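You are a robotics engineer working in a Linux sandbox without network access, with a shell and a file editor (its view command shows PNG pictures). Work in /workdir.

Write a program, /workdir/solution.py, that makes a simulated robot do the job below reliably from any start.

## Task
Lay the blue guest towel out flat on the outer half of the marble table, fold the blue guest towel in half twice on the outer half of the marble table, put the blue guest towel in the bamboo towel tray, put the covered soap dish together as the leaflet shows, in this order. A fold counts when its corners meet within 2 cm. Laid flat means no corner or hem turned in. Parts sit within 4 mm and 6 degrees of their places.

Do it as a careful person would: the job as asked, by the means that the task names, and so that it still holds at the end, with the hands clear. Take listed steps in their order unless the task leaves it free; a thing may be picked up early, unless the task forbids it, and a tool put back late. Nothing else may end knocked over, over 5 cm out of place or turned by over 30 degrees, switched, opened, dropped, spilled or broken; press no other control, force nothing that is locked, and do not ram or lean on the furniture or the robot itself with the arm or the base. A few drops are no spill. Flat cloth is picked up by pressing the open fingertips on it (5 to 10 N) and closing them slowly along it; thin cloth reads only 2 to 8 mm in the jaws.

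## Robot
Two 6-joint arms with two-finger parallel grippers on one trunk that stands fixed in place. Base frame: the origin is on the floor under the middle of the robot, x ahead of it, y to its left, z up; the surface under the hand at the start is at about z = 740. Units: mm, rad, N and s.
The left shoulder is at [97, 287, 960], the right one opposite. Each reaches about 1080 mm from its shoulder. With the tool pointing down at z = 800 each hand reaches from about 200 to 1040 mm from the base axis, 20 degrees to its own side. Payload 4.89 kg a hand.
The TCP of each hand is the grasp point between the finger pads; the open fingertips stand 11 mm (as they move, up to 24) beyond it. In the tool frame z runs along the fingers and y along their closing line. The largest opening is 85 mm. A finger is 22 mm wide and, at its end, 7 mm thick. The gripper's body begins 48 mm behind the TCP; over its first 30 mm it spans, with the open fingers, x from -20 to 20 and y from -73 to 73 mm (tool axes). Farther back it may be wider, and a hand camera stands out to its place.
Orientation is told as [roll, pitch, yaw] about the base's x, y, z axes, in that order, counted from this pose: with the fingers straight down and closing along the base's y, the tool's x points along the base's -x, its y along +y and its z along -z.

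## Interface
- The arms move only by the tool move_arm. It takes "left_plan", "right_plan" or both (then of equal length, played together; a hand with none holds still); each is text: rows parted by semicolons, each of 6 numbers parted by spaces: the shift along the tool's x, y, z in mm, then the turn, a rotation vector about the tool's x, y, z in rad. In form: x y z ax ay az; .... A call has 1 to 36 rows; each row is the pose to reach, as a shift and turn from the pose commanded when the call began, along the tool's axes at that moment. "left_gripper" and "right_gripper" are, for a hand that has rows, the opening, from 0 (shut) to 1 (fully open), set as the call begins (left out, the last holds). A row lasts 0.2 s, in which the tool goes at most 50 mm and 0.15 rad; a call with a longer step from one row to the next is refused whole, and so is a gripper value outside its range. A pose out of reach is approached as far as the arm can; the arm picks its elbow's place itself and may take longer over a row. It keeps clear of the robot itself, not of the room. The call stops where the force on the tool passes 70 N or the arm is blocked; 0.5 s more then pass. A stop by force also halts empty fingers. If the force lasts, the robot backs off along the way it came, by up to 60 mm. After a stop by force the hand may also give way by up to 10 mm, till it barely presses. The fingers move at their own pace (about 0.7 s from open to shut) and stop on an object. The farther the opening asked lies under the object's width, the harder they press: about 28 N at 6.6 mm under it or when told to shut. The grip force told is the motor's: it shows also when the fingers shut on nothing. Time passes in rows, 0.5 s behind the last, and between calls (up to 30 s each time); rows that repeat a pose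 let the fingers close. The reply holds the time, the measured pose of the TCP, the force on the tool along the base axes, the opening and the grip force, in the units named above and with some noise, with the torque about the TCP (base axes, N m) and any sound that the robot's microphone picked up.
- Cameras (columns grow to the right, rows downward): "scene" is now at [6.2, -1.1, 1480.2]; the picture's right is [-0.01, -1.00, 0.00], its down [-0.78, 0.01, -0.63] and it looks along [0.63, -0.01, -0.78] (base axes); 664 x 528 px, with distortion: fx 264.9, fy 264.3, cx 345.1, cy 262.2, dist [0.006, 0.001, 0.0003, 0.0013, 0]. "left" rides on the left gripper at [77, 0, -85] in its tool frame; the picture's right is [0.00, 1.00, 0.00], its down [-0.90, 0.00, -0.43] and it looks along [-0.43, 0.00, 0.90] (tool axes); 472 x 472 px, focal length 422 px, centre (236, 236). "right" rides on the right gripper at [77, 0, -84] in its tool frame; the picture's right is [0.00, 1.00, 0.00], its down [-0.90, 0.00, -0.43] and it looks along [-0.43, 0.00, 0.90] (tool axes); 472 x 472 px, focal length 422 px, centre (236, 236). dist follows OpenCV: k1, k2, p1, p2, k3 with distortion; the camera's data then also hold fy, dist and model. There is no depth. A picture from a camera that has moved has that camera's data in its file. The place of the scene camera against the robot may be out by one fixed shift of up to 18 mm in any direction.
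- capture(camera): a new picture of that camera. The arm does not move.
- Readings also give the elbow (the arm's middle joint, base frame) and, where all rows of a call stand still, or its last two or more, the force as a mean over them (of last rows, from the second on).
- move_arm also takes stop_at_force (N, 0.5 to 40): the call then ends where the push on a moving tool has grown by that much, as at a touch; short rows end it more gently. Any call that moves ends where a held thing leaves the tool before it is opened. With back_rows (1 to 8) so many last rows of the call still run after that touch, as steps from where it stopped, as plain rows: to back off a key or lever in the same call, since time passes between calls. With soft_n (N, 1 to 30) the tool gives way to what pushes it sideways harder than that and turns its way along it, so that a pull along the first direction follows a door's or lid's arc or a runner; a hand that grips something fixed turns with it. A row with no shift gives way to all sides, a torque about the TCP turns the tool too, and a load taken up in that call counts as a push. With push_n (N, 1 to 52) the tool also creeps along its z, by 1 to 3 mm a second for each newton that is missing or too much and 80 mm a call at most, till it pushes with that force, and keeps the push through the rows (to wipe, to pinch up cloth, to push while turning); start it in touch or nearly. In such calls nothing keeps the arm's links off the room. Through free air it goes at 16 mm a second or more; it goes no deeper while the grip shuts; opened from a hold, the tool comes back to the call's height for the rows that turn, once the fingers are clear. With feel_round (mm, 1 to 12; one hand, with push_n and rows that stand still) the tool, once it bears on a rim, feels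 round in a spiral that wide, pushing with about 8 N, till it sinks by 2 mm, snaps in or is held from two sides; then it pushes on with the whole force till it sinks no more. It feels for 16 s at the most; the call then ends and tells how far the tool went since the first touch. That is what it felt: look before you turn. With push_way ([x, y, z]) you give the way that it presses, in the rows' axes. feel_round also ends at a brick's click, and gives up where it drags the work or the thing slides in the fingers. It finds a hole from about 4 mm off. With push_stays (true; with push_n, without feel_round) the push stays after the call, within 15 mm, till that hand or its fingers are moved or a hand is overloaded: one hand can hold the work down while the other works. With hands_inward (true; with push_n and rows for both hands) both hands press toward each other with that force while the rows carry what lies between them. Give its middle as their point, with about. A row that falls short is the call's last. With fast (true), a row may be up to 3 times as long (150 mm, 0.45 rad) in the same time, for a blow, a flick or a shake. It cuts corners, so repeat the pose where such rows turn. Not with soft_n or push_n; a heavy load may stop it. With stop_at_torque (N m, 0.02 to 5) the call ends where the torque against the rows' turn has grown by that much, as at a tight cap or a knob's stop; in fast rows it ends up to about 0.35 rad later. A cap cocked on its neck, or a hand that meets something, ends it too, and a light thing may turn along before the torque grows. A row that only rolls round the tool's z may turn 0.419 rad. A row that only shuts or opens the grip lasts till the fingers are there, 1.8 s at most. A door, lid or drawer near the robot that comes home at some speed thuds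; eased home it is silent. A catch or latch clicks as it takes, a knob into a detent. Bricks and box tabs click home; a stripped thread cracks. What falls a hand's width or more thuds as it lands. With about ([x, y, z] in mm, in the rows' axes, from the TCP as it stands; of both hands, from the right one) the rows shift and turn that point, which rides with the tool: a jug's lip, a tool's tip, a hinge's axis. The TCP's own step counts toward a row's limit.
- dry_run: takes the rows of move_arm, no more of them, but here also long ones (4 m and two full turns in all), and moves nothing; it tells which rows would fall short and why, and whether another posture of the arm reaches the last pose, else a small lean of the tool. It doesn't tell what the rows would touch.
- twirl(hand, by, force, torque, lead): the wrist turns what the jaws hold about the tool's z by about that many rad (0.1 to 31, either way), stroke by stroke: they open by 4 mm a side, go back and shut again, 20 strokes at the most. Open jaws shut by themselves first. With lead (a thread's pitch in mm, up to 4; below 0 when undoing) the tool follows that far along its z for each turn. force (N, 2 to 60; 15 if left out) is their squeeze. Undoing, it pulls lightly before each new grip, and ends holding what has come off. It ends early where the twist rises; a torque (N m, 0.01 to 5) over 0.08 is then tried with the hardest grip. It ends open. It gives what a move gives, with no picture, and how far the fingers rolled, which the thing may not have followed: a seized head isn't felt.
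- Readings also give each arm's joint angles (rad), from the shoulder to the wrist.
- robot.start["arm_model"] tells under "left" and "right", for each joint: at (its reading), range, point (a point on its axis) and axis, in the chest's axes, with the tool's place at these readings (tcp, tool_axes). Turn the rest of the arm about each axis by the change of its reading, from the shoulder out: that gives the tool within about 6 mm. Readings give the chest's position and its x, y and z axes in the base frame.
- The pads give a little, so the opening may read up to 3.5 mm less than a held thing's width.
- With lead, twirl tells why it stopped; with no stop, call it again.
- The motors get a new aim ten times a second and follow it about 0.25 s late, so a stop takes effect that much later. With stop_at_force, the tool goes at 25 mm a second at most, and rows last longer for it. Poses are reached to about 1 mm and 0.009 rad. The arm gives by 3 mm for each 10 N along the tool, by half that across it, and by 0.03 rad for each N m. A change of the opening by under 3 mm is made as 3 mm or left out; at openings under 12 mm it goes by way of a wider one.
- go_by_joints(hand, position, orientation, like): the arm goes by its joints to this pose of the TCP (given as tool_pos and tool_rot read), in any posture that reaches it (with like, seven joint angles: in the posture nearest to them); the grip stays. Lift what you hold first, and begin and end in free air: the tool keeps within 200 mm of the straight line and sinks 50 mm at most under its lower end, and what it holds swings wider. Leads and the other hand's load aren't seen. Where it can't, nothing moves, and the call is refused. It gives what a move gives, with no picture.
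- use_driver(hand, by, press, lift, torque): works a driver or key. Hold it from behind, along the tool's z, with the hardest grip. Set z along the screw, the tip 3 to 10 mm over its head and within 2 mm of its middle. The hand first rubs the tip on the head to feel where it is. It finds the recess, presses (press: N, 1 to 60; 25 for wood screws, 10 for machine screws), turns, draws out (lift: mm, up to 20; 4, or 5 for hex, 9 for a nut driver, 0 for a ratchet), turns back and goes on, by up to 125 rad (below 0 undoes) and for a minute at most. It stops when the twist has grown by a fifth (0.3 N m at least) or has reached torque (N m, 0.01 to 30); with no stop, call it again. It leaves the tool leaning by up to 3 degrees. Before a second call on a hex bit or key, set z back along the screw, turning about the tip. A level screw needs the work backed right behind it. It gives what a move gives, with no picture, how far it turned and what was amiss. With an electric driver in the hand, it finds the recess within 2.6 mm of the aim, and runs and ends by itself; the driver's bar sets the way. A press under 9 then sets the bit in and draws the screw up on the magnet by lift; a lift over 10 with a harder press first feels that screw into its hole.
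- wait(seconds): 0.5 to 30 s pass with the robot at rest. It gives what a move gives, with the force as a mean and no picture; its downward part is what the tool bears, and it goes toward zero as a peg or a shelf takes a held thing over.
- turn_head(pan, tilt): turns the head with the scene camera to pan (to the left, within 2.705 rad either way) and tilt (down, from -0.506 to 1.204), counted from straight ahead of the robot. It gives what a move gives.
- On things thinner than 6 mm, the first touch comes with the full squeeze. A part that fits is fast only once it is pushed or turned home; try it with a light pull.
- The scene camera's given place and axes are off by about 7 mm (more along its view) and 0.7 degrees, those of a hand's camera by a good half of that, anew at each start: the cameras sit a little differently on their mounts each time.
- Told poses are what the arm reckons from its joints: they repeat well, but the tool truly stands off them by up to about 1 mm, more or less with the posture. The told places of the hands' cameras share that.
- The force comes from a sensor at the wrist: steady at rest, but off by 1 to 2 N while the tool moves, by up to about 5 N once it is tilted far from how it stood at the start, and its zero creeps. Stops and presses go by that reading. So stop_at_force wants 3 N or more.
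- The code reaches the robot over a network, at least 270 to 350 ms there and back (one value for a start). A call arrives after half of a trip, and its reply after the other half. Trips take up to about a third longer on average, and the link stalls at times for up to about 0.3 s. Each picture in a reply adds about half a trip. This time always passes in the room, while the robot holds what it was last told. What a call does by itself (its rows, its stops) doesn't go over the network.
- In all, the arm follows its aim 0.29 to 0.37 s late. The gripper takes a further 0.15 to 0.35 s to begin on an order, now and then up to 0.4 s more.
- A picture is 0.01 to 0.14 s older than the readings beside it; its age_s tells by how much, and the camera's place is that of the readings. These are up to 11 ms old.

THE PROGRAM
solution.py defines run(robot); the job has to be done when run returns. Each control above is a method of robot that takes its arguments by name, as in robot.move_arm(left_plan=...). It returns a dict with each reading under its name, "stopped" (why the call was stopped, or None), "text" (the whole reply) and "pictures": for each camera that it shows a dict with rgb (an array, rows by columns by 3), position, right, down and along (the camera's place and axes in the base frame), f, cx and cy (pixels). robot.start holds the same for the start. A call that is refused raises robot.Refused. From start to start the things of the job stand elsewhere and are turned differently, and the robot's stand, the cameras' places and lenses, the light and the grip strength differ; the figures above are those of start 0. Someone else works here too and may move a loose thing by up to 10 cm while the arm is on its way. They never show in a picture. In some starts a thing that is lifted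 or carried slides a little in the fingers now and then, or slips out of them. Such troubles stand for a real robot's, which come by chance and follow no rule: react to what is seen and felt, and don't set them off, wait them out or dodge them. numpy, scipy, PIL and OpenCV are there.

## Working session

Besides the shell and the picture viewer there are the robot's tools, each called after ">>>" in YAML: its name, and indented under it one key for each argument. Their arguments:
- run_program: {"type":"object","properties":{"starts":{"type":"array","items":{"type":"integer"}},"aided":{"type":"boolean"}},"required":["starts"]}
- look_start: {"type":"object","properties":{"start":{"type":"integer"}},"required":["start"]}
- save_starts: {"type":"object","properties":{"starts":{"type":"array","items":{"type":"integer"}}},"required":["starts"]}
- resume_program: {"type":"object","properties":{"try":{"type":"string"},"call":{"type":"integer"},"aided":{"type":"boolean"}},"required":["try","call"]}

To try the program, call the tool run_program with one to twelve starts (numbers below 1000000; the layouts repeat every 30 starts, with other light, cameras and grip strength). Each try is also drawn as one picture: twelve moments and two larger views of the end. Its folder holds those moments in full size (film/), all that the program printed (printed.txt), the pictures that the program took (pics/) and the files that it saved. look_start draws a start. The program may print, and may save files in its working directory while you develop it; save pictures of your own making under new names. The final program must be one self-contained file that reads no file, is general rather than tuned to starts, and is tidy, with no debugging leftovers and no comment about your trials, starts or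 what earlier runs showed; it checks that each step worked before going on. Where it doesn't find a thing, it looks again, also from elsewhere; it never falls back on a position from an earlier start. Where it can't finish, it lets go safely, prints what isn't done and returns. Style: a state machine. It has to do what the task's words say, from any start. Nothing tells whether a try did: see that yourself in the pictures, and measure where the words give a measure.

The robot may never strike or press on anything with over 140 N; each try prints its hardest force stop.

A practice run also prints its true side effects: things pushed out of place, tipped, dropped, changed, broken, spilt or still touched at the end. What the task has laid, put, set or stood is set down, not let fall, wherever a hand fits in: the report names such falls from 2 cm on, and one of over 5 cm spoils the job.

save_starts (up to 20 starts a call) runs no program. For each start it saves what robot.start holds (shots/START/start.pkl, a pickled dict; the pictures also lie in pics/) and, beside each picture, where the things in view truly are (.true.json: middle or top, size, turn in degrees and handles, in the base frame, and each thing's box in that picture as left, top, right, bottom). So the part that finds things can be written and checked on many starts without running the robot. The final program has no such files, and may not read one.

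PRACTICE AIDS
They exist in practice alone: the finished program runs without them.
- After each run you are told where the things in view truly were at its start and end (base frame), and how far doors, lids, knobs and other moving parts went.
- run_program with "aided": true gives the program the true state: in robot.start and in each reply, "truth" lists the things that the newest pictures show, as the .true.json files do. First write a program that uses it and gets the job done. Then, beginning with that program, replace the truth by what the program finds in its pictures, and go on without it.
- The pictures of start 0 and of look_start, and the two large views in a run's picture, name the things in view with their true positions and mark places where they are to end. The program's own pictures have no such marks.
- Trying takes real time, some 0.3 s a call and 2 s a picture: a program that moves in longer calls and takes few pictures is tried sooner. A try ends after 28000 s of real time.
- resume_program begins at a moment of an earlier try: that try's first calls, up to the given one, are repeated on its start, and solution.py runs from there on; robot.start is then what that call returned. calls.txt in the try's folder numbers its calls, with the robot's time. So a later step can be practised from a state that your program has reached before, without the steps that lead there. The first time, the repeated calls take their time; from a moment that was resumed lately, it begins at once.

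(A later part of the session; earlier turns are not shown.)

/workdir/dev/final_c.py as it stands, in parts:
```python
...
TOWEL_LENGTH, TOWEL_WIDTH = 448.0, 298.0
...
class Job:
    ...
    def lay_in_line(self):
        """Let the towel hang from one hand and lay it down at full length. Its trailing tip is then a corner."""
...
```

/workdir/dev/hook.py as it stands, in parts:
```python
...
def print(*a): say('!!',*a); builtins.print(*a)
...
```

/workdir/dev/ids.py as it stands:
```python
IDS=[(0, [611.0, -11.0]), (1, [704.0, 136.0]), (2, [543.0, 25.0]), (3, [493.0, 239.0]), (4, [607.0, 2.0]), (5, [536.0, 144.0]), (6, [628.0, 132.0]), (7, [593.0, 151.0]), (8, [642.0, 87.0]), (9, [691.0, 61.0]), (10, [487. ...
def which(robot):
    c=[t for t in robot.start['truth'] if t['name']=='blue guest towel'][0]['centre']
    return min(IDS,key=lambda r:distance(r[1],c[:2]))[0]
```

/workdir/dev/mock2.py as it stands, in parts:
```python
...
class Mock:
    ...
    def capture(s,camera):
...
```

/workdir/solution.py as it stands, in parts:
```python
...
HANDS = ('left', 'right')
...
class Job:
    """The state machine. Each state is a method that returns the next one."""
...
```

```bash
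cd /workdir && sed -n 1290,1380p solution.py; echo ......; sed -n 1632,1700p solution.py; echo ......; sed -n 1860,1927p solution.py
```

```text
    def inspect_towel(self):
        self.resume, self.done, self.stops = self.inspect_towel, 0, 0
        self.attempt('lay the towel out flat', 64)
        views = self.find_towel()
        cloth = self.cloth
        on_table = cloth.outline[:, 0].min() > self.front - 4 and cloth.outline[:, 1].max() < self.limit + 3
        if cloth.lies_flat() and on_table and cloth.lengthwise()[1] > 0.9:
            self.done, self.layings, self.in_line = 1, 0, False
            return self.fold_lengthwise
        if self.layings > 4 or cloth.lies_folded() and not self.in_line:
            return self.shake_out
        tips = [self.distrust(tip) for tip in find_tips(views, cloth.middle)
                if self.room_to_pinch(tip.place + 16 * tip.inward)]
        for pair in sorted(rank_pairs(cloth, tips, self.in_line), key=self.spans_crease)[:4]:
            self.hold = Hold(pair, cloth.middle)
            above = {hand: shifted(pose, 140 * UP) for hand, pose in self.hold.grasps.items()}
            if self.arms.can_do(Leg(above), Leg(self.hold.grasps)):
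                return self.take_corners
        return self.shake_out

    def take_corners(self):
        """Look closely whether the two corners still lie there, and pinch them."""
        self.layings += 1
        grasps, tips = self.hold.grasps, self.hold.tips
        views = self.arms.look_from({hand: shifted(pose, 140 * UP) for hand, pose in grasps.items()})
        for hand, view in zip(grasps, views):
            near = find_cloth([view], tips[hand].place, tips[hand].place[2], (300, 300))
            if not near or not near.ends_near(tips[hand]):
                self.tried += [tips[hand].place] * 2
                return self.inspect_towel
        self.tried += [tip.place for tip in tips.values()]
        return self.lay_out if self.arms.pinch(grasps, 52) else self.inspect_towel

    def half_span(self):
        return distance(self.arms.fingertips('left'), self.arms.fingertips('right')) / 2

    def pull_taut(self, direction, widest):
        """Move the hands apart, by no more than to this half span. Returns whether the cloth came taut."""
        more = widest - self.half_span()
        apart = {hand: shifted(self.arms.aim[hand], SIDE[hand] * more * direction) for hand in HANDS}
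        return more > 0 and self.arms.feel(Leg(apart, 5), 3)

    def lay_out(self):
        """Lift the two corners, stretch the edge between them, and lay the towel down with a drag.

        The stretch tells which edge it is. A diagonal is laid down too, as that brings out the other corners.
        """
        arms, hold = self.arms, self.hold
        centre = np.array([self.front + 115, self.middle_y + 30, TABLE_Z + 410])
        direction = unit(hold.span) if hold.span[1] > 0 else AHEAD      # the arms must not hang crossed

        def swing(half):
            angle = wrap(heading(hold.across()) - heading(direction))
            return [Leg(hold.hanging(centre, turn(part * UP) @ direction, half))
                    for part in np.linspace(0, angle, 2 + int(abs(angle) // 1.2))[1:]]

        half = min(self.half_span(), 190 if hold.long_edge else 112)
        arms.move(Leg({hand: shifted(arms.aim[hand], 80 * UP) for hand in HANDS}, 30),
                  Leg(hold.hanging(centre, direction, half), 40))
        hold.long_edge = not self.pull_taut(direction, 152)
        if hold.long_edge:
            arms.move(*swing(self.half_span()))
            self.pull_taut(LEFT, 235)
        half, way = self.half_span() - 2, hold.way()
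        if not (108 < half < 142 or half > 186):
            arms.release([max(HANDS, key=lambda hand: hold.tips[hand].clutter)], 45)
        if not all(arms.holds(hand) for hand in HANDS):
            return self.lay_in_line
        diagonal = half > 215
        if hold.long_edge:
            half = half if diagonal else min(half, 205)
            x, length, run = (265, 275, 50) if way[0] > 0 else (35, 275, 25)
            end = np.array([self.front + EDGE_MARGIN + x, self.middle_y - 15 * diagonal, 0])
        else:
            y, length, run = 78 if way[1] > 0 else 508, 425, 60
            end = np.array([self.front + EDGE_MARGIN + TOWEL_WIDTH / 2 + 5, self.limit - y, 0])
        ends = {hand: end + SIDE[hand] * half * hold.across() for hand in HANDS}
        legs = dragging(ends, hold.axes(), way, length, run, TABLE_Z, 9, 36)
        arms.move(*(legs[1:] if hold.long_edge else swing(half)[:-1] + legs))
        self.tried, self.crease = ([], ends) if diagonal else (list(ends.values()), None)
        self.in_line = False
        arms.release(HANDS, 45)
        return self.inspect_towel

    def shake_out(self):
        """Pinch no more than the top layer near a tip, so that the folds fall open when the towel is lifted."""
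        self.attempt('bring out the corners of the towel', 22)
        arms, cloth = self.arms, self.cloth
        points = cloth.chart.points[cloth.depth > min(26, 0.7 * cloth.depth.max())]
        points = points[self.room_to_pinch(points - 25 * AHEAD) | self.over_tray(points, -50)]
        if not len(points):
......
        return self.stow if abs(self.front - self.open_corner()[0] - OVERHANG) < 6 else self.slide_to_edge

    def stow(self):
        """Clamp the four corners from above and below and lay the towel into the tray with a drag."""
        self.attempt('put the towel in the tray', 4)
        arms = self.arms
        tips = np.array([self.front - 20, self.open_corner()[1] + CLAMP_BITE, TABLE_Z])
        paths = (clamping(tips, angle) for angle in CLAMP_LEANS)
        path = next((path for path in paths
                     if arms.can_do(*[Leg({'right': shifted(pose, -3 * (UP + AHEAD))}, 1000) for pose in path])), None)
        if not path:
            raise Trouble('cannot reach under the towel')
        above, beside, under, half_shut, shut = ({'right': pose} for pose in path)
        arms.move(Leg(above), grip={'right': OPEN})
        arms.move(Leg(beside, 30), Leg(under, 15))
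        arms.move(Leg(half_shut, 6), grip={'right': 48}, hold=1)
        arms.move(Leg(shut, 4), grip={'right': 0}, hold=2)
        if arms.opening('right') < 3:
            arms.move(Leg(under, 10), Leg(beside, 15), Leg(above, 30), grip={'right': OPEN})
            return self.find_stack
        along = self.tray.axes[:, 0] * np.sign(self.tray.axes[1, 0])
        across = np.cross(along, UP)
        end = self.tray.place - (106 - CLAMP_BITE) * along - 50 * across
        laying = downward(heading(across) - CLAMP_YAW)
        legs = dragging({'right': end}, {'right': laying}, turn(-0.4 * UP) @ -along, 235, 35, TRAY_FLOOR, 20, 20)
        leaned = [lean(laying, -laying[:, 1], angle) for angle in (0, 0, 0, 0, 0.2, 0.5, 0.7, 0.7)]
        legs = [Leg({'right': reaching('right', to_base(leg.poses['right'], fingertip(0) * UP), axes)}, leg.step)
                for leg, axes in zip(legs, leaned)]
        arms.move(Leg({'right': shifted(arms.aim['right'], 60 * UP + 10 * AHEAD)}, 18),
                  Leg({'right': reaching('right', tips + (80, 70, 285), laying)}, 30), legs[0], hold=3)
        arms.move(*legs[1:])
        arms.release(['right'], 40)
        self.look_at_stack(self.tray.place, TRAY_FLOOR)
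        return self.check_stack

    # ------------------------------------------------------------ the soap dish

    def spot_parts(self, what):
        """Note roughly where the parts lie. Each further search for the same thing looks from elsewhere."""
        shift = (0, 0, 60, -60)[self.attempt(what, 9) % 4]
        self.arms.rise(['left'], 880)
        view, = self.overlook({'left': self.board.place[1] + shift})
        self.loose = {shape: spot(shape, view, self.front, self.board) for shape in (DISH, GRID, SOAP, COVER)}
        for part in PARTS[1:] if self.dish else ():
            for index, pose in enumerate(self.loose[part.shape]):
                if distance(pose.place[:2], self.dish.place[:2]) < 65:
                    on_dish = view.locate(view.project(pose.place), self.seat_of(part).place[2])
                    self.loose[part.shape][index] = Pose(on_dish, pose.axes)

    def find_dish(self):
        self.resume = self.find_dish
        self.park('right')
        self.spot_parts('find the soap dish')
        covers = [cover.place for cover in self.loose[COVER][:1]]
        self.loose[DISH].sort(key=lambda pose: any(distance(pose.place, cover) < 60 for cover in covers))
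        for guess in self.loose[DISH]:
            poses = [viewpoint('left', guess.place + 15 * AHEAD, 230, downward(0, 0.15, roll)) for roll in (0.25, 0)]
            views = [self.arms.look_from({'left': pose})[0] for pose in poses]
            starts = [level(at(guess.place + step * AHEAD, BOARD_TOP), heading(guess.axes[:, 0]))
                      for step in (0, -7, 7)]
            dish, share = best_fit(DISH.fit(views, start, (10, 10, 1, 0.005, 0.005, 0.1)) for start in starts)
            if share > 0.6:
                self.dish = dish
                if PARTS[self.seated].shape is GRID:
                    return self.fetch_part
                self.seated -= 1
                return self.check_part
        return self.find_dish

......
        for self.seated, (pose, share) in found.items():
            part = PARTS[self.seated]
            if share < 0.45:
                return self.look_for_part
            tolerance = min(1.9 + 0.3 * self.tries['seat the ' + part.name], 3.2) if shape is SOAP else 3.5
            if not sits(shape, pose, self.seat_of(part), tolerance):
                self.loose[shape].insert(0, pose)
                return self.fetch_part
        self.seated += 1
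        if self.seated < len(PARTS):
            return self.fetch_part
        self.done = len(STEPS)
        return self.finish

    # ------------------------------------------------------------ ending and mishaps

    def parking(self, hand):
        return Pose(np.array([self.front + 70, self.middle_y + 480 * SIDE[hand], 1060]), downward(-0.6 * SIDE[hand]))

    def park(self, hand):
        self.arms.rise([hand], 900)
        self.arms.move(Leg({hand: self.parking(hand)}))

    def holds_towel(self):
        return self.resume in (self.inspect_towel, self.find_stack) and any(map(self.arms.holds, HANDS))

    def let_go(self):
        """Lower whatever the hands hold, the towel well clear of the table's edge, and lift the opened hands."""
        arms = self.arms
        tips = {hand: arms.fingertips(hand) for hand in HANDS if arms.holds(hand)}
        if self.holds_towel():
            inward = AHEAD * max(self.front + 140 - min(tip[0] for tip in tips.values()), 0)
            for height in (400, 32):
                poses = {hand: reaching(hand, at(tip + inward, TABLE_Z + height), arms.aim[hand].axes)
                         for hand, tip in tips.items()}
                arms.play(arms.rows([Leg(poses, 30)]))
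        elif tips:
            low = {hand: shifted(arms.aim[hand], UP * min(TABLE_Z + 20 - tip[2], 0)) for hand, tip in tips.items()}
            arms.feel(Leg(low, 5), 4)
        if tips:
            arms.release(tips, min(max(map(arms.opening, tips)) + 25, OPEN))
        arms.rise(HANDS, 900)

    def recover(self):
        """After a stop, lay down whatever is held and go on from a fresh look."""
        self.attempt('move freely', 18)
        self.stops += 1
        if self.stops < 4 and self.holds_towel():
            return self.lay_in_line
        self.let_go()
        return self.resume

    def finish(self):
        self.arms.rise(HANDS, 950)

    def leave(self):
        """Let go of everything and bring the tray back to its place."""
        try:
            self.let_go()
            if self.tray_home and distance(self.tray.place, self.tray_home.place) > 12:
                self.slide_tray(self.tray_home)
            self.finish()
        except (Interrupted, Trouble) as stop:
            print('Could not tidy up:', stop)


def run(robot):
    Job(robot).run()
```

```bash
cd /workdir && ls runs/034_start142/pics | grep png | sed -n 150,290p | tr '\n' ' '; ls runs/034_start142/film; grep -n "class Arms" solution.py
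```

```text
00_0s.png
01_36s.png
02_73s.png
03_112s.png
04_164s.png
05_232s.png
06_294s.png
07_409s.png
08_566s.png
09_701s.png
10_824s.png
11_955s.png
837:class Arms:
```

```bash
cd /workdir && sed -n 837,988p solution.py; ls runs/034_start142/pics | grep png | tr '\n' ' '
```

```text
class Arms:
    """Moves the hands by poses in the base frame and takes their cameras' pictures."""

    def __init__(self, robot):
        self.robot = robot
        self.readings = dict(robot.start)
        self.aim = {hand: self.tool(hand) for hand in HANDS}
        self.grip = {hand: OPEN for hand in HANDS}
        self.calibration = {hand: UNCALIBRATED for hand in HANDS}

    def tool(self, hand):
        roll, pitch, yaw = self.readings[hand + '_tool_rot']
        return Pose(np.array(self.readings[hand + '_tool_pos'], float), downward(yaw, pitch, roll))

    def opening(self, hand):
        return self.readings[hand + '_width']

    def fingertips(self, hand):
        return to_base(self.tool(hand), UP * fingertip(self.opening(hand)))

    def holds(self, hand):
        return self.opening(hand) > self.grip[hand] + 1.2

    def support(self, hand):
        """The force with which the hand bears on what is under it."""
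        return self.readings[hand + '_ft_force'][2]

    def look(self, hand):
        """A picture from the hand at rest. It also tells the tool's pose better than the readings do."""
        picture = self.robot.capture(camera=hand)['pictures'][hand]
        if self.opening(hand) > OPEN - 1 and self.calibration[hand].share < 0.95:
            self.calibration[hand] = max(self.calibration[hand], calibrate(picture), key=lambda found: found.share)
        view = View(picture, self.calibration[hand], self.opening(hand))
        self.aim[hand] = view.tool
        return view

    def look_from(self, poses):
        """Pictures from the given poses, with the fingers open."""
        self.move(Leg(poses), grip={hand: OPEN for hand in poses}, hold=1)
        for _ in range(2):
            if min(self.opening(hand) for hand in poses) < OPEN - 1:
                self.stay(poses, 2)
        return [self.look(hand) for hand in poses]

    def plan(self, hand, path):
        aim = self.aim[hand]
        rows = [np.r_[to_own(aim, pose.place), turn_between(aim.axes, pose.axes)] for pose in path]
        return '; '.join(' '.join('%.4f' % value for value in row) for row in rows)

    def can_do(self, *legs):
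        plans = {hand + '_plan': self.plan(hand, path[::-1 - len(path) // 12][::-1])
                 for hand, path in self.rows(legs).items()}
        try:
            return 'fall short' not in self.robot.dry_run(**plans)['text']
        except self.robot.Refused:
            return False

    def shortfall(self, paths):
        """Tells of a hand that is not at the end of its path, if there is one."""
        for hand, path in paths.items():
            tool = self.tool(hand)
            if distance(tool.place, path[-1].place) > 14 or distance(turn_between(tool.axes, path[-1].axes), 0) > 0.1:
                return 'the %s hand fell short' % hand
        return None

    def play(self, paths, grip=None, **options):
        """One call of the robot. Returns why it ended early, if it did."""
        for hand, path in paths.items():
            options[hand + '_plan'] = self.plan(hand, path)
        for hand, opening in (grip or {}).items():
            options[hand + '_gripper'] = opening / OPEN
        try:
            reply = self.robot.move_arm(**options)
        except self.robot.Refused as refusal:
            raise Interrupted(str(refusal))
        self.readings.update(reply)
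        self.grip.update(grip or {})
        stop, pushing = reply['stopped'], 'push_n' in options
        if not (stop or pushing) and self.shortfall(paths):
            self.readings.update(self.robot.wait(seconds=0.5))
            stop = self.shortfall(paths)
        for hand in HANDS if stop else paths:
            self.aim[hand] = self.tool(hand) if stop or pushing else paths[hand][-1]
        return stop

    def stay(self, hands, rows=1, opening=None, **options):
        grip = None if opening is None else {hand: opening for hand in hands}
        return self.play({hand: [self.aim[hand]] * rows for hand in hands}, grip, **options)

    def rows(self, legs):
        """The legs cut into rows short enough for the robot."""
        now = {hand: self.aim[hand] for leg in legs for hand in leg.poses}
        paths = {hand: [] for hand in now}
        for leg in legs:
            goal, count = {**now, **leg.poses}, 1
            for hand, start in now.items():
                spin, tilt = turning(hand, start, goal[hand])
                need = max(distance(start.place, goal[hand].place) / leg.step, (abs(spin) + distance(tilt, 0)) / 0.145)
                count = max(count, int(np.ceil(need - 1e-3)))
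            for hand, start in now.items():
                paths[hand] += [between(hand, start, goal[hand], row / count) for row in range(1, count + 1)]
            now = goal
        return paths

    def move(self, *legs, grip=None, hold=0):
        paths = {hand: path + path[-1:] * hold for hand, path in self.rows(legs).items()}
        for first in range(0, max(map(len, paths.values())), 36):
            stop = self.play({hand: path[first:first + 36] for hand, path in paths.items()}, grip)
            if stop:
                raise Interrupted(stop)

    def feel(self, leg, force):
        """Move till the force grows by so much. Returns whether it did."""
        stop = self.play({hand: path[:36] for hand, path in self.rows([leg]).items()}, stop_at_force=force)
        if stop and 'force' not in stop and 'push' not in stop:
            raise Interrupted(stop)
        return bool(stop)

    def rise(self, hands, z):
        """Lift the hands that are lower than z straight up to it."""
        poses = {hand: shifted(self.aim[hand], UP * (z - self.aim[hand].place[2]))
                 for hand in hands if self.aim[hand].place[2] < z - 1}
        if poses:
            self.move(Leg(poses))

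    def press(self, hands, force):
        """Let the hands sink till they bear on what is under them."""
        for _ in range(4):
            self.stay(hands, 3, push_n=force)
            if min(self.support(hand) for hand in hands) > 0.45 * force:
                break

    def pinch(self, poses, opening, least=1.2):
        """Press the open fingertips on cloth and shut them along it. Returns whether all hands hold enough."""
        above = {hand: shifted(pose, 60 * UP) for hand, pose in poses.items()}
        self.move(Leg(above), Leg(poses, 30), grip={hand: opening for hand in poses})
        self.press(poses, 7)
        self.stay(poses, 2, opening=0, push_n=7)
        if all(self.opening(hand) > least for hand in poses):
            return True
        self.release(poses, opening)
        return False

    def release(self, hands, opening, back=45.0):
        """Open the fingers and draw them back along their length, as far as the arms reach."""
        self.stay(hands, opening=opening)
        clear = {hand: shifted(self.aim[hand], -back * self.aim[hand].axes[:, 2]) for hand in hands}
        stop = self.play(self.rows([Leg(clear, 15)]))
        if stop and not stop.endswith('fell short'):
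            raise Interrupted(stop)


000_left.png 000_right.png 000_scene.png 002_left.png 003_right.png 006_left.png 007_right.png 009_right.png 019_right.png 022_left.png 023_right.png 027_left.png 028_right.png 047_left.png 049_right.png 053_left.png 054_right.png 083_left.png 084_right.png 087_left.png 088_right.png 104_left.png 105_right.png 108_left.png 109_right.png 124_left.png 125_right.png 129_left.png 130_right.png 145_left.png 146_right.png 149_left.png 150_right.png 164_left.png 165_right.png 167_left.png 168_right.png 175_left.png 176_right.png 179_left.png 180_right.png 185_left.png 186_right.png 195_left.png 197_left.png 205_right.png 208_right.png 212_right.png 215_right.png 219_left.png 220_right.png 234_left.png 235_right.png 239_left.png 240_right.png 253_left.png 254_right.png 257_left.png 258_right.png 273_left.png 274_right.png 277_left.png 278_right.png 294_left.png 295_right.png 298_left.png 299_right.png 313_left.png 314_right.png 317_left.png 318_right.png 331_left.png 332_right.png 335_left.png 336_right.png 349_left.png 350_right.png 352_left.png 353_right.png 360_left.png 361_right.png 363_left.png 364_right.png 370_left.png 371_right.png 378_right.png 380_right.png 385_right.png 389_right.png 392_right.png 395_right.png 398_right.png 406_right.png 418_right.png 421_right.png 424_right.png 427_right.png 431_right.png 439_right.png 442_left.png 444_left.png 446_left.png 448_left.png 450_left.png 456_left.png 462_left.png 464_left.png 466_left.png 471_left.png 477_left.png 479_left.png 481_left.png 487_left.png 493_left.png 495_left.png 497_left.png 502_left.png 510_left.png 512_left.png 514_left.png 519_left.png 526_left.png 
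```

View /tmp/c142.png

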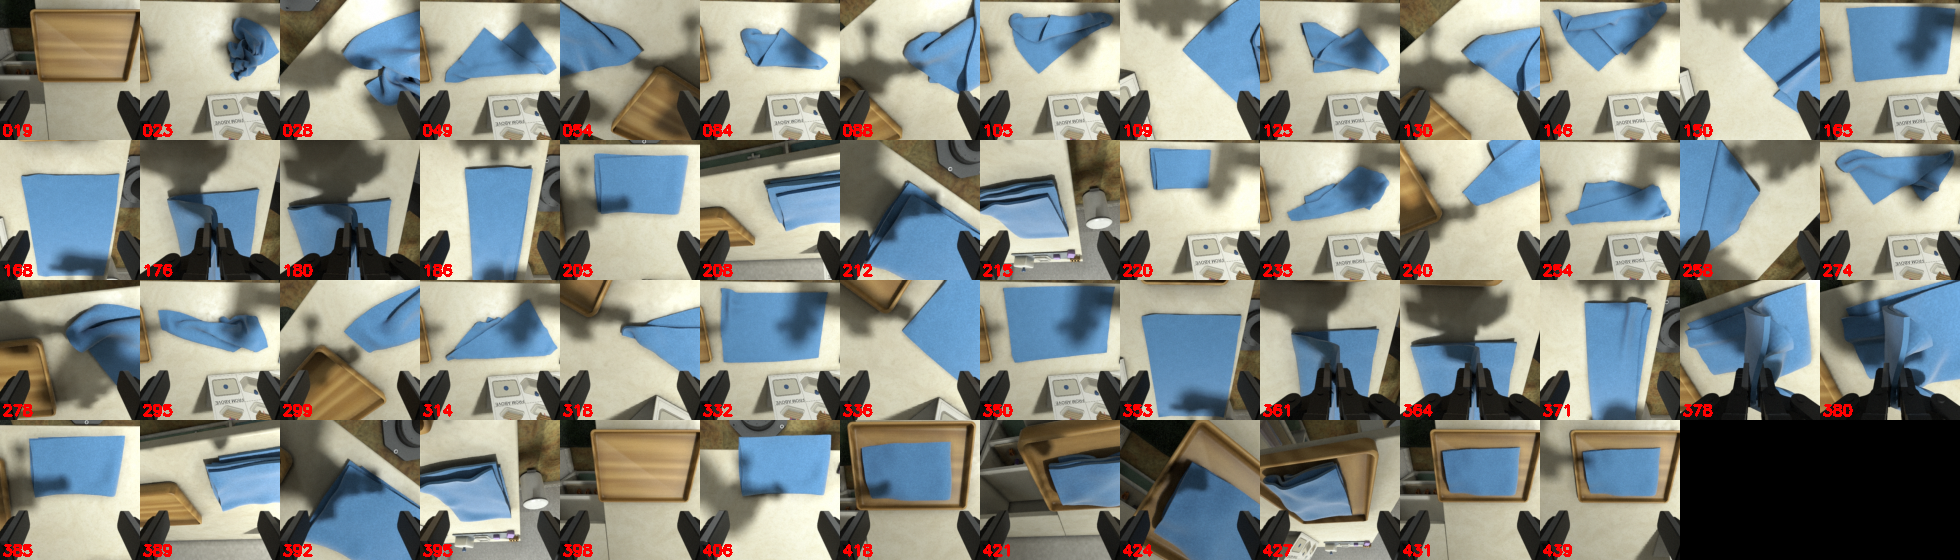

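```bash
cd /workdir && cat dev/build.sh; cat dev/x9.py; cat dev/ed.py; cat > dev/x20.py <<'E'


def run(robot):
    np.set_printoptions(precision=2, suppress=True)
    job = Job(robot)
    play = job.arms.play
    count = [0]

    def logged(paths, grip=None, **options):
        stop = play(paths, grip, **options)
        r = job.arms.readings
        if r['t'] > 78:
            print('t', r['t'], 'rows', {h: len(p) for h, p in paths.items()}, grip, options, 'STOP', stop)
            for h in HANDS:
                print('   ', h, r[h + '_tool_pos'], r[h + '_tool_rot'], 'goal', paths[h][-1].place if h in paths else None,
                      'F', r[h + '_ft_force'], 'w', r[h + '_width'], 'q', r[h + '_joint angles'], 'elbow', r[h + '_elbow'])
        if stop and r['t'] > 90:
            print(r['text'])
            robot.capture(camera='scene'); robot.capture(camera='left'); robot.capture(camera='right')
        if r['t'] > 122:
            raise SystemExit
        return stop
    job.arms.play = logged
    try:
        job.run()
    except SystemExit:
        pass
E
sh dev/build.sh dev/x20.py; tail -5 solution.py
```

```text
#!/bin/sh
cd /workdir
if [ "$1" = final ]; then cat src/?_*.py | python3 -c "
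import sys,re
s=sys.stdin.read(); s=re.sub(r' *self\.note\(.*\n','',s); s=s.replace('    def note(self, *words):\n        pass\n\n',''); assert 'note(' not in s; sys.stdout.write(s)" > solution.py; else cat src/?_*.py dev/hook.py dev/ids.py "$@" > solution.py; fi
python3 -m py_compile solution.py && wc -l solution.py
def ROUTE(job,name,out):
    if name=='return_tray' and out==job.find_dish: job.look_at_stack(job.tray.place,TRAY_FLOOR); result('end')
    if name=='stow' and job.cloth: say('    in tray',to_own(job.tray,job.cloth.box.place))
    return out
def sub(path, old, new, count=1):
    s=open(path).read()
    assert s.count(old)>=1, (path, old[:60])
    if count==1: assert s.count(old)==1, (path, s.count(old), old[:60])
    open(path,'w').write(s.replace(old,new))
A,B,C,D,E,F=['/workdir/src/%s.py'%n for n in 'a_geometry b_pictures c_things d_towel e_arms f_job'.split()]
H='/workdir/dev/hook.py'
2066 solution.py
    job.arms.play = logged
    try:
        job.run()
    except SystemExit:
        pass
```

```bash
cd /workdir && cat dev/final_c.py dev/x20.py > solution.py && python3 -m py_compile solution.py
```

```text
(no output)
```

>>> run_program:
  starts: [142]
  aided: true

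```text
start 142: the program ran to its end; ended at 124 s after 62 calls; force stops 0; side effects: gs tray was pushed out of place; gs towel is still touched; picture: runs/035_start142/film.png
truly, at the start (base frame, mm): blue guest towel middle [599.0, 114.0, 761.0], its own corners [[703.0, 41.0, 743.0], [589.0, 70.0, 742.0], [458.0, 51.0, 774.0], [606.0, 282.0, 748.0]], 33% lying open; outer half of the marble table top [613.0, 50.0, 740.0], turned 90.0 degrees; tray top [586.0, -225.0, 746.0], turned -90.0 degrees; bamboo drain grid middle [441.0, 459.0, 759.0], turned 86.0 degrees; lavender guest soap middle [448.0, 302.0, 757.0], turned 74.0 degrees; lavender guest soap middle [528.0, 355.0, 759.0], turned -93.0 degrees; china soap dish cover middle [733.0, 405.0, 787.0], turned -90.0 degrees; china soap dish middle [620.0, 405.0, 758.0], turned -90.0 degrees; soap board middle [608.0, 405.0, 744.0], turned -90.0 degrees; bamboo towel tray middle [586.0, -225.0, 754.0], turned -90.0 degrees
truly, at the end (base frame, mm): blue guest towel middle [592.0, 46.0, 745.0], its own corners [[670.0, 164.0, 743.0], [434.0, 211.0, 744.0], [521.0, -172.0, 742.0], [750.0, -64.0, 743.0]], 88% lying open; outer half of the marble table top [613.0, 50.0, 740.0], turned 90.0 degrees; tray top [586.0, -450.0, 746.0], turned -90.0 degrees; bamboo drain grid middle [441.0, 459.0, 759.0], turned 86.0 degrees; lavender guest soap middle [448.0, 302.0, 757.0], turned 74.0 degrees; lavender guest soap middle [528.0, 355.0, 759.0], turned -93.0 degrees; china soap dish cover middle [733.0, 405.0, 787.0], turned -90.0 degrees; soap board middle [608.0, 405.0, 744.0], turned -90.0 degrees; china soap dish middle [620.0, 405.0, 758.0], turned -90.0 degrees; bamboo towel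 tray middle [586.0, -450.0, 754.0], turned -90.0 degrees
1, 1.356, 0.161] elbow [120.3, 403.0, 1380.0]
    right [552.2, -132.2, 1170.0] [0.201, 0.124, -0.002] goal [ 553.01 -132.47 1171.38] F [-0.5, -0.6, 0.1] w 85.1 q [0.194, 0.159, 0.0, 1.325, 1.403, 1.349, 0.199] elbow [125.2, -400.0, 1379.9]
t 111.8 rows {'left': 10, 'right': 10} {'left': 85.0, 'right': 85.0} {} STOP None
    left [436.1, 210.9, 908.6] [-0.005, -0.003, 0.986] goal [435.33 211.55 909.6 ] F [-0.6, -0.8, 0.4] w 85.1 q [0.19, -0.016, 0.0, 2.229, 2.22, 1.571, 1.176] elbow [52.0, 414.1, 1384.9]
    right [520.8, -173.9, 910.0] [-0.002, 0.005, -0.518] goal [ 519.94 -173.68  909.6 ] F [0.3, 0.1, 0.2] w 85.1 q [0.23, 0.199, 0.0, 1.981, 2.175, 1.569, 0.749] elbow [140.0, -393.9, 1377.0]
t 114.6 rows {'left': 4, 'right': 4} {'left': 52, 'right': 52} {} STOP None
    left [435.4, 210.7, 769.5] [0.002, 0.002, 0.985] goal [435.33 211.55 769.6 ] F [-0.2, 0.0, 1.1] w 52.4 q [0.19, 0.323, 0.0, 2.358, 2.679, 1.569, 1.175] elbow [191.0, 388.1, 1363.0]
    right [521.4, -173.1, 769.5] [0.003, -0.002, -0.517] goal [ 519.94 -173.68  769.6 ] F [-0.5, 0.3, 0.7] w 52.4 q [0.232, 0.466, 0.0, 2.098, 2.567, 1.569, 0.749] elbow [243.9, -369.1, 1339.9]
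t 116.1 rows {'left': 3, 'right': 3} None {'push_n': 7} STOP None
    left [435.0, 211.5, 764.3] [-0.002, 0.002, 0.984] goal [435.33 211.55 769.6 ] F [-0.9, -1.4, 3.0] w 52.4 q [0.188, 0.337, 0.0, 2.365, 2.704, 1.569, 1.173] elbow [197.0, 387.0, 1361.1]
    right [521.6, -173.0, 764.3] [0.007, -0.004, -0.517] goal [ 519.94 -173.68  769.6 ] F [-0.4, -0.6, 2.7] w 52.4 q [0.232, 0.478, 0.0, 2.101, 2.587, 1.569, 0.749] elbow [248.9, -368.1, 1337.2]
t 117.7 rows {'left': 3, 'right': 3} None {'push_n': 7} STOP None
    left [435.5, 211.1, 763.6] [-0.005, 0.002, 0.984] goal [435.  211.5 764.3] F [-1.0, -1.0, 5.9] w 52.7 q [0.188, 0.34, 0.0, 2.367, 2.71, 1.567, 1.173] elbow [198.0, 387.1, 1361.1]
    right [521.8, -172.6, 763.2] [0.01, -0.003, -0.516] goal [ 521.6 -173.   764.3] F [-0.5, 0.1, 5.9] w 52.7 q [0.23, 0.482, 0.0, 2.103, 2.595, 1.566, 0.747] elbow [250.0, -368.1, 1337.1]
t 123.8 rows {'left': 2, 'right': 2} {'left': 0, 'right': 0} {'push_n': 7} STOP None
    left [436.1, 210.8, 767.2] [-0.005, 0.004, 0.984] goal [435.5 211.1 763.6] F [1.2, -3.5, 7.2] w 7.2 q [0.187, 0.33, 0.0, 2.363, 2.697, 1.564, 1.171] elbow [194.2, 388.0, 1362.1]
    right [522.1, -172.5, 767.3] [0.002, -0.003, -0.513] goal [ 521.8 -172.6  763.2] F [0.4, 3.2, 7.3] w 2.9 q [0.234, 0.473, 0.0, 2.096, 2.573, 1.571, 0.747] elbow [246.9, -368.1, 1337.9]
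```

```bash
cd /workdir && cat > dev/x21.py <<'E'


def run(robot):
    np.set_printoptions(precision=2, suppress=True)
    job = Job(robot)
    arms = job.arms
    play = arms.play

    def show():
        r = arms.readings
        for h in HANDS:
            print('   ', h, r[h + '_tool_pos'], r[h + '_tool_rot'], 'F', r[h + '_ft_force'], 'w', r[h + '_width'], 'q', r[h + '_joint angles'], 'elbow', r[h + '_elbow'])
    print(robot.start['text'][:300])
    show()
    robot.capture(camera='scene')

    def logged(paths, grip=None, **options):
        stop = play(paths, grip, **options)
        print('t', arms.readings['t'], {h: (len(p), p[-1].place) for h, p in paths.items()}, grip, options, 'STOP', stop)
        show()
        if stop:
            robot.capture(camera='scene')
        return stop
    arms.play = logged
    arms.grip = {h: 0 for h in HANDS}
    job.front, job.limit = 397, 277
    job.middle_y = job.limit - 45 - TOWEL_LENGTH / 2
    try:
        job.lay_in_line()
    except Interrupted as stop:
        print(stop)
E
cat dev/final_c.py dev/x21.py > solution.py
```

```text
(no output)
```

>>> resume_program:
  try: "034_start142"
  call: 47
  aided: true

```text
start 142: the program ran to its end; ended at 105 s after 6 calls; force stops 1, the hardest at 100 N; side effects: gs tray was pushed out of place; gs towel is still touched; picture: runs/036_start142/film.png
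truly, at the start (base frame, mm): blue guest towel middle [599.0, 114.0, 761.0], its own corners [[703.0, 41.0, 743.0], [589.0, 70.0, 742.0], [458.0, 51.0, 774.0], [606.0, 282.0, 748.0]], 33% lying open; outer half of the marble table top [613.0, 50.0, 740.0], turned 90.0 degrees; tray top [586.0, -225.0, 746.0], turned -90.0 degrees; bamboo drain grid middle [441.0, 459.0, 759.0], turned 86.0 degrees; lavender guest soap middle [448.0, 302.0, 757.0], turned 74.0 degrees; lavender guest soap middle [528.0, 355.0, 759.0], turned -93.0 degrees; china soap dish cover middle [733.0, 405.0, 787.0], turned -90.0 degrees; china soap dish middle [620.0, 405.0, 758.0], turned -90.0 degrees; soap board middle [608.0, 405.0, 744.0], turned -90.0 degrees; bamboo towel tray middle [586.0, -225.0, 754.0], turned -90.0 degrees
truly, at the end (base frame, mm): blue guest towel middle [502.0, 43.0, 1026.0], its own corners [[441.0, 198.0, 857.0], [607.0, 67.0, 829.0], [572.0, -63.0, 1216.0], [451.0, 88.0, 1239.0]], 13% lying open; outer half of the marble table top [613.0, 50.0, 740.0], turned 90.0 degrees; tray top [586.0, -449.0, 746.0], turned -90.0 degrees; bamboo drain grid middle [441.0, 459.0, 759.0], turned 86.0 degrees; lavender guest soap middle [448.0, 302.0, 757.0], turned 74.0 degrees; lavender guest soap middle [528.0, 355.0, 759.0], turned -93.0 degrees; china soap dish cover middle [733.0, 405.0, 787.0], turned -90.0 degrees
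_rot: [0.002, -0.031, -0.761]
left_ft_force: [33.8, -29.4, -2.0]
left_mean force: [33.64, -29.41, -2.16]
left_torque: [-0.4, -0.82, 0.83]
left_width: 4.9
left_gripper_force: 39.3
left_joint angles: [0.422, -0.052, 0.0, 1.552, 1.529, 1.562, -0.33
    left [438.2, 100.9, 1173.8] [0.002, -0.031, -0.761] F [33.8, -29.4, -2.0] w 4.9 q [0.422, -0.052, 0.0, 1.552, 1.529, 1.562, -0.339] elbow [36.9, 422.9, 1384.0]
    right [588.4, -20.9, 1169.8] [0.042, 0.009, 0.759] F [-34.6, 28.3, 1.3] w 2.9 q [0.429, 0.398, 0.0, 1.014, 1.391, 1.534, -0.33] elbow [207.0, -345.1, 1352.1]
t 99.5 {'right': (1, array([ 588.4,  -20.9, 1169.8]))} {'right': 45} {} STOP None
    left [437.0, 101.9, 1173.7] [0.002, -0.025, -0.765] F [29.8, -25.0, -1.2] w 4.3 q [0.422, -0.052, 0.0, 1.55, 1.52, 1.564, -0.342] elbow [36.9, 422.9, 1384.0]
    right [590.3, -22.3, 1169.9] [0.026, 0.009, 0.771] F [-29.7, 24.4, 0.4] w 44.5 q [0.431, 0.4, 0.0, 1.014, 1.396, 1.548, -0.34] elbow [207.0, -345.1, 1352.1]
t 101.0 {'right': (3, array([ 589.99,  -21.99, 1214.76]))} None {} STOP None
    left [437.5, 101.7, 1177.3] [-0.002, -0.03, -0.762] F [30.7, -25.8, 7.1] w 4.3 q [0.421, -0.054, 0.0, 1.543, 1.515, 1.56, -0.344] elbow [36.0, 422.9, 1384.0]
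    right [589.8, -21.3, 1210.9] [0.026, 0.009, 0.771] F [-31.1, 25.2, -8.1] w 42.8 q [0.433, 0.424, 0.0, 0.869, 1.278, 1.548, -0.339] elbow [215.8, -340.2, 1346.9]
t 102.5 {'left': (3, array([ 437.41,  101.65, 1263.99]))} None {} STOP None
    left [439.8, 100.6, 1259.4] [0.002, -0.023, -0.765] F [30.5, -25.9, -9.0] w 4.3 q [0.424, -0.007, 0.0, 1.281, 1.297, 1.566, -0.34] elbow [54.1, 415.0, 1385.0]
    right [589.4, -21.6, 1218.1] [0.028, 0.009, 0.773] F [-30.9, 25.1, 7.9] w 46.1 q [0.433, 0.429, 0.0, 0.841, 1.255, 1.546, -0.34] elbow [218.1, -339.1, 1346.1]
t 103.9 {'right': (11, array([ 467., -472., 1060.]))} None {} STOP stopped in row 3 (left hand): the force on the tool passed its limit at 100 N (the readings are from after the stop); the commanded pose is now the measured one
    left [448.9, 91.2, 1254.2] [-0.007, -0.068, -0.737] F [13.4, -15.6, -5.2] w 4.3 q [0.428, -0.007, 0.0, 1.306, 1.363, 1.546, -0.309] elbow [55.0, 415.0, 1384.9]
    right [568.3, -56.0, 1206.3] [0.089, 0.007, 0.726] F [-12.8, 18.5, 3.9] w 46.4 q [0.372, 0.312, 0.0, 1.033, 1.311, 1.489, -0.356] elbow [178.9, -365.9, 1364.0]
stopped in row 3 (left hand): the force on the tool passed its limit at 100 N (the readings are from after the stop); the commanded pose is now the measured one
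```

```bash
cd /workdir && cp dev/final_b.py solution.py && ls runs/036_start142/pics runs/036_start142/film && python3 - <<'E'
import cv2,glob,numpy as np
fs=sorted(glob.glob('/workdir/runs/036_start142/pics/*_scene.png'))
print(fs)
ims=[cv2.resize(cv2.imread(f)[0:330,150:520],None,fx=2,fy=2,interpolation=cv2.INTER_CUBIC) for f in fs[-2:]]
cv2.imwrite('/tmp/s.png',np.hstack(ims))
E
```

```text
runs/036_start142/film:
00_0s.png
01_14s.png
02_20s.png
03_30s.png
04_42s.png
05_56s.png
06_62s.png
07_73s.png
08_85s.png
09_97s.png
10_103s.png
11_105s.png

runs/036_start142/pics:
064_scene.json
064_scene.png
070_scene.json
070_scene.png
['/workdir/runs/036_start142/pics/064_scene.png', '/workdir/runs/036_start142/pics/070_scene.png']
```

View /tmp/s.png

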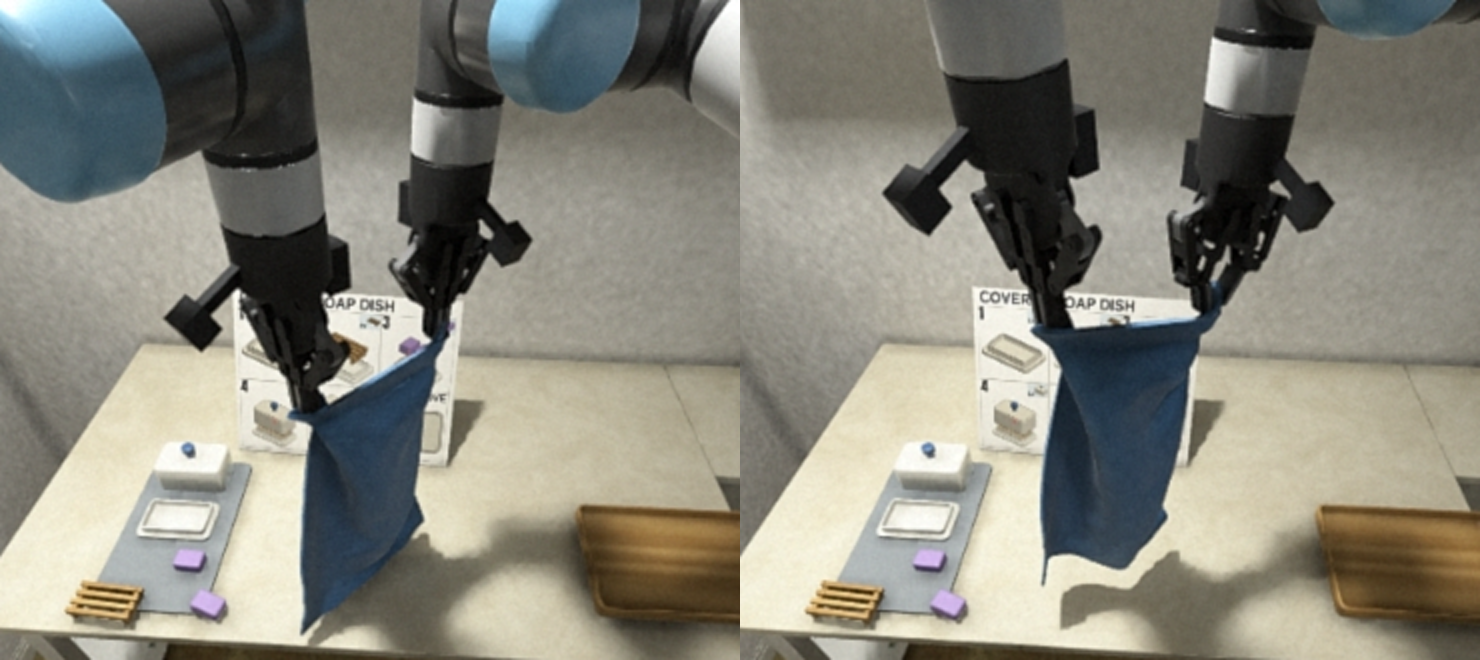

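```bash
cd /workdir && grep -n "def turning" -A22 dev/final_c.py; cat dev/t31.py; for d in runs/03[034]_start*; do echo -n "$(basename $d):$(tail -1 $d/calls.txt | awk '{print int($2)}'):$(grep -c 'fell short' $d/printed.txt) "; done
```

```text
820:def turning(hand, start, goal):
821-    """The spin about the vertical, the way round that the wrist's range allows, and the tilt from pose to pose."""
822-    spin = unwound_yaw(hand, goal) - unwound_yaw(hand, start)
823-    return spin, turn_between(turn(spin * UP) @ start.axes, goal.axes)
824-
825-
826-def between(hand, start, goal, share):
827-    spin, tilt = turning(hand, start, goal)
828-    axes = turn(share * spin * UP) @ start.axes @ turn(share * tilt)
829-    return Pose(start.place + share * (goal.place - start.place), axes)
830-
831-
832-def closing_along(way, near):
833-    """Axes of a downward tool that closes along a level direction, with its yaw near the given one."""
834-    return downward(near + wrap(heading(way) - np.pi / 2 - near, np.pi))
835-
836-
837-class Arms:
838-    """Moves the hands by poses in the base frame and takes their cameras' pictures."""
839-
840-    def __init__(self, robot):
841-        self.robot = robot
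842-        self.readings = dict(robot.start)
import sys, json, glob, os, numpy as np, cv2, importlib.util
sp=importlib.util.spec_from_file_location('S',sys.argv[2] if len(sys.argv)>2 else '/workdir/solution.py'); S=importlib.util.module_from_spec(sp); sp.loader.exec_module(S)
np.set_printoptions(precision=0,suppress=True)
d='/workdir/runs/'+sys.argv[1]
def pic(f):
    p=json.load(open(f[:-4]+'.json')); p['rgb']=cv2.imread(f)[...,::-1]; return p
fs=sorted([f for f in glob.glob(d+'/pics/*.png') if 'scene' not in f and not os.path.basename(f).startswith('000')],key=lambda f:int(os.path.basename(f).split('_')[0]))
P=[pic(f) for f in fs]; num=lambda i:os.path.basename(fs[i]).split('_')[0]
cal={'left':S.calibrate(P[0]),'right':S.calibrate(P[1])}
V=lambda i:S.View(P[i],cal['left' if 'left' in fs[i] else 'right'])
front=S.find_front_edge([V(0),V(1)]); v=V(2); b=S.find_board([v],front)
limit=min(S.to_base(p,s.vertices)[:,1].min() for s,p in [(S.BOARD,b)]+[(s,p) for s in (S.SOAP,S.GRID) for p in S.spot(s,v,front,b) if p.place[0]<front+380])
print('front %.0f limit %.0f'%(front,limit)); T=[]
for i in range(4,len(fs)-3):
    if not('left' in fs[i] and 'right' in fs[i+1] and P[i]['position'][2]>1200 and P[i]['right'][2]<-0.1 and P[i+1]['right'][2]>0.1): continue
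    views=[V(i),V(i+1)]; c=S.find_cloth(views,np.array([front+175,limit-269,740.]),746.5)
    if not c: continue
    tips=S.find_tips(views,c.middle); ok=[t for t in tips if (t.place+16*t.inward)[0]>front+8 and (t.place+16*t.inward)[1]<limit-35]
    print(num(i+1),'flat' if c.lies_flat() else '','tips',' '.join('%s%.2f%s'%(t.place[:2],t.clutter,'' if any(t is o for o in ok) else 'X') for t in tips))
    im=c.chart.rgb[...,::-1].clip(0,255).astype(np.uint8).copy(); px=lambda p:tuple(((p[:2]-c.chart.corner[:2])/c.chart.cell)[::-1].astype(int))
    for t in tips: cv2.circle(im,px(t.place),6,(0,160,0) if any(t is o for o in ok) else (0,0,255),2)
    if not c.lies_flat():
        for pr in S.rank_pairs(c,ok,False)[:3]:
            h=S.Hold(pr,c.middle)
            print('     ',pr['left'].place[:2],pr['right'].place[:2],'len %.0f head %.0f'%(S.distance(h.span,0),np.degrees(S.heading(h.span))),'hem',c.hem_between(pr['left'].place,pr['right'].place),'relyaw',[int(np.degrees(S.unwound_yaw(k,g)-S.arm_bearing(k,g.place))) for k,g in h.grasps.items()])
    if 'left' in fs[i+2] and 'right' in fs[i+3] and P[i+2]['position'][2]<1060:
        g=[V(k).tool.place for k in (i+2,i+3)]; print('      chosen',g[0][:2],g[1][:2]); cv2.line(im,px(g[0]),px(g[1]),(0,0,0),2)
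    im=cv2.resize(im[::-1,::-1],None,fx=0.6,fy=0.6,interpolation=cv2.INTER_AREA); cv2.putText(im,num(i+1),(2,20),0,0.7,(0,0,255),2); T.append(im)
while len(T)%6: T.append(np.zeros_like(T[0]))
cv2.imwrite('/tmp/v.png',np.vstack([np.hstack(T[i:i+6]) for i in range(0,len(T),6)]))
030_start100:803:0 030_start101:385:0 030_start102:364:0 030_start103:358:0 030_start104:360:0 030_start105:362:0 030_start106:355:0 030_start107:391:0 030_start108:375:0 030_start109:172:2 030_start110:367:0 030_start119:431:0 033_start111:747:0 033_start112:800:2 033_start113:387:0 033_start114:356:0 033_start115:402:0 033_start116:372:0 033_start117:1501:1 033_start118:589:0 033_start120:358:0 033_start121:406:0 033_start122:400:0 033_start123:348:0 034_start124:383:0 034_start125:392:0 034_start126:373:0 034_start127:361:0 034_start128:447:0 034_start129:366:0 034_start130:433:0 034_start135:488:0 034_start137:376:0 034_start139:352:0 034_start142:954:1 034_start147:368:0 
```

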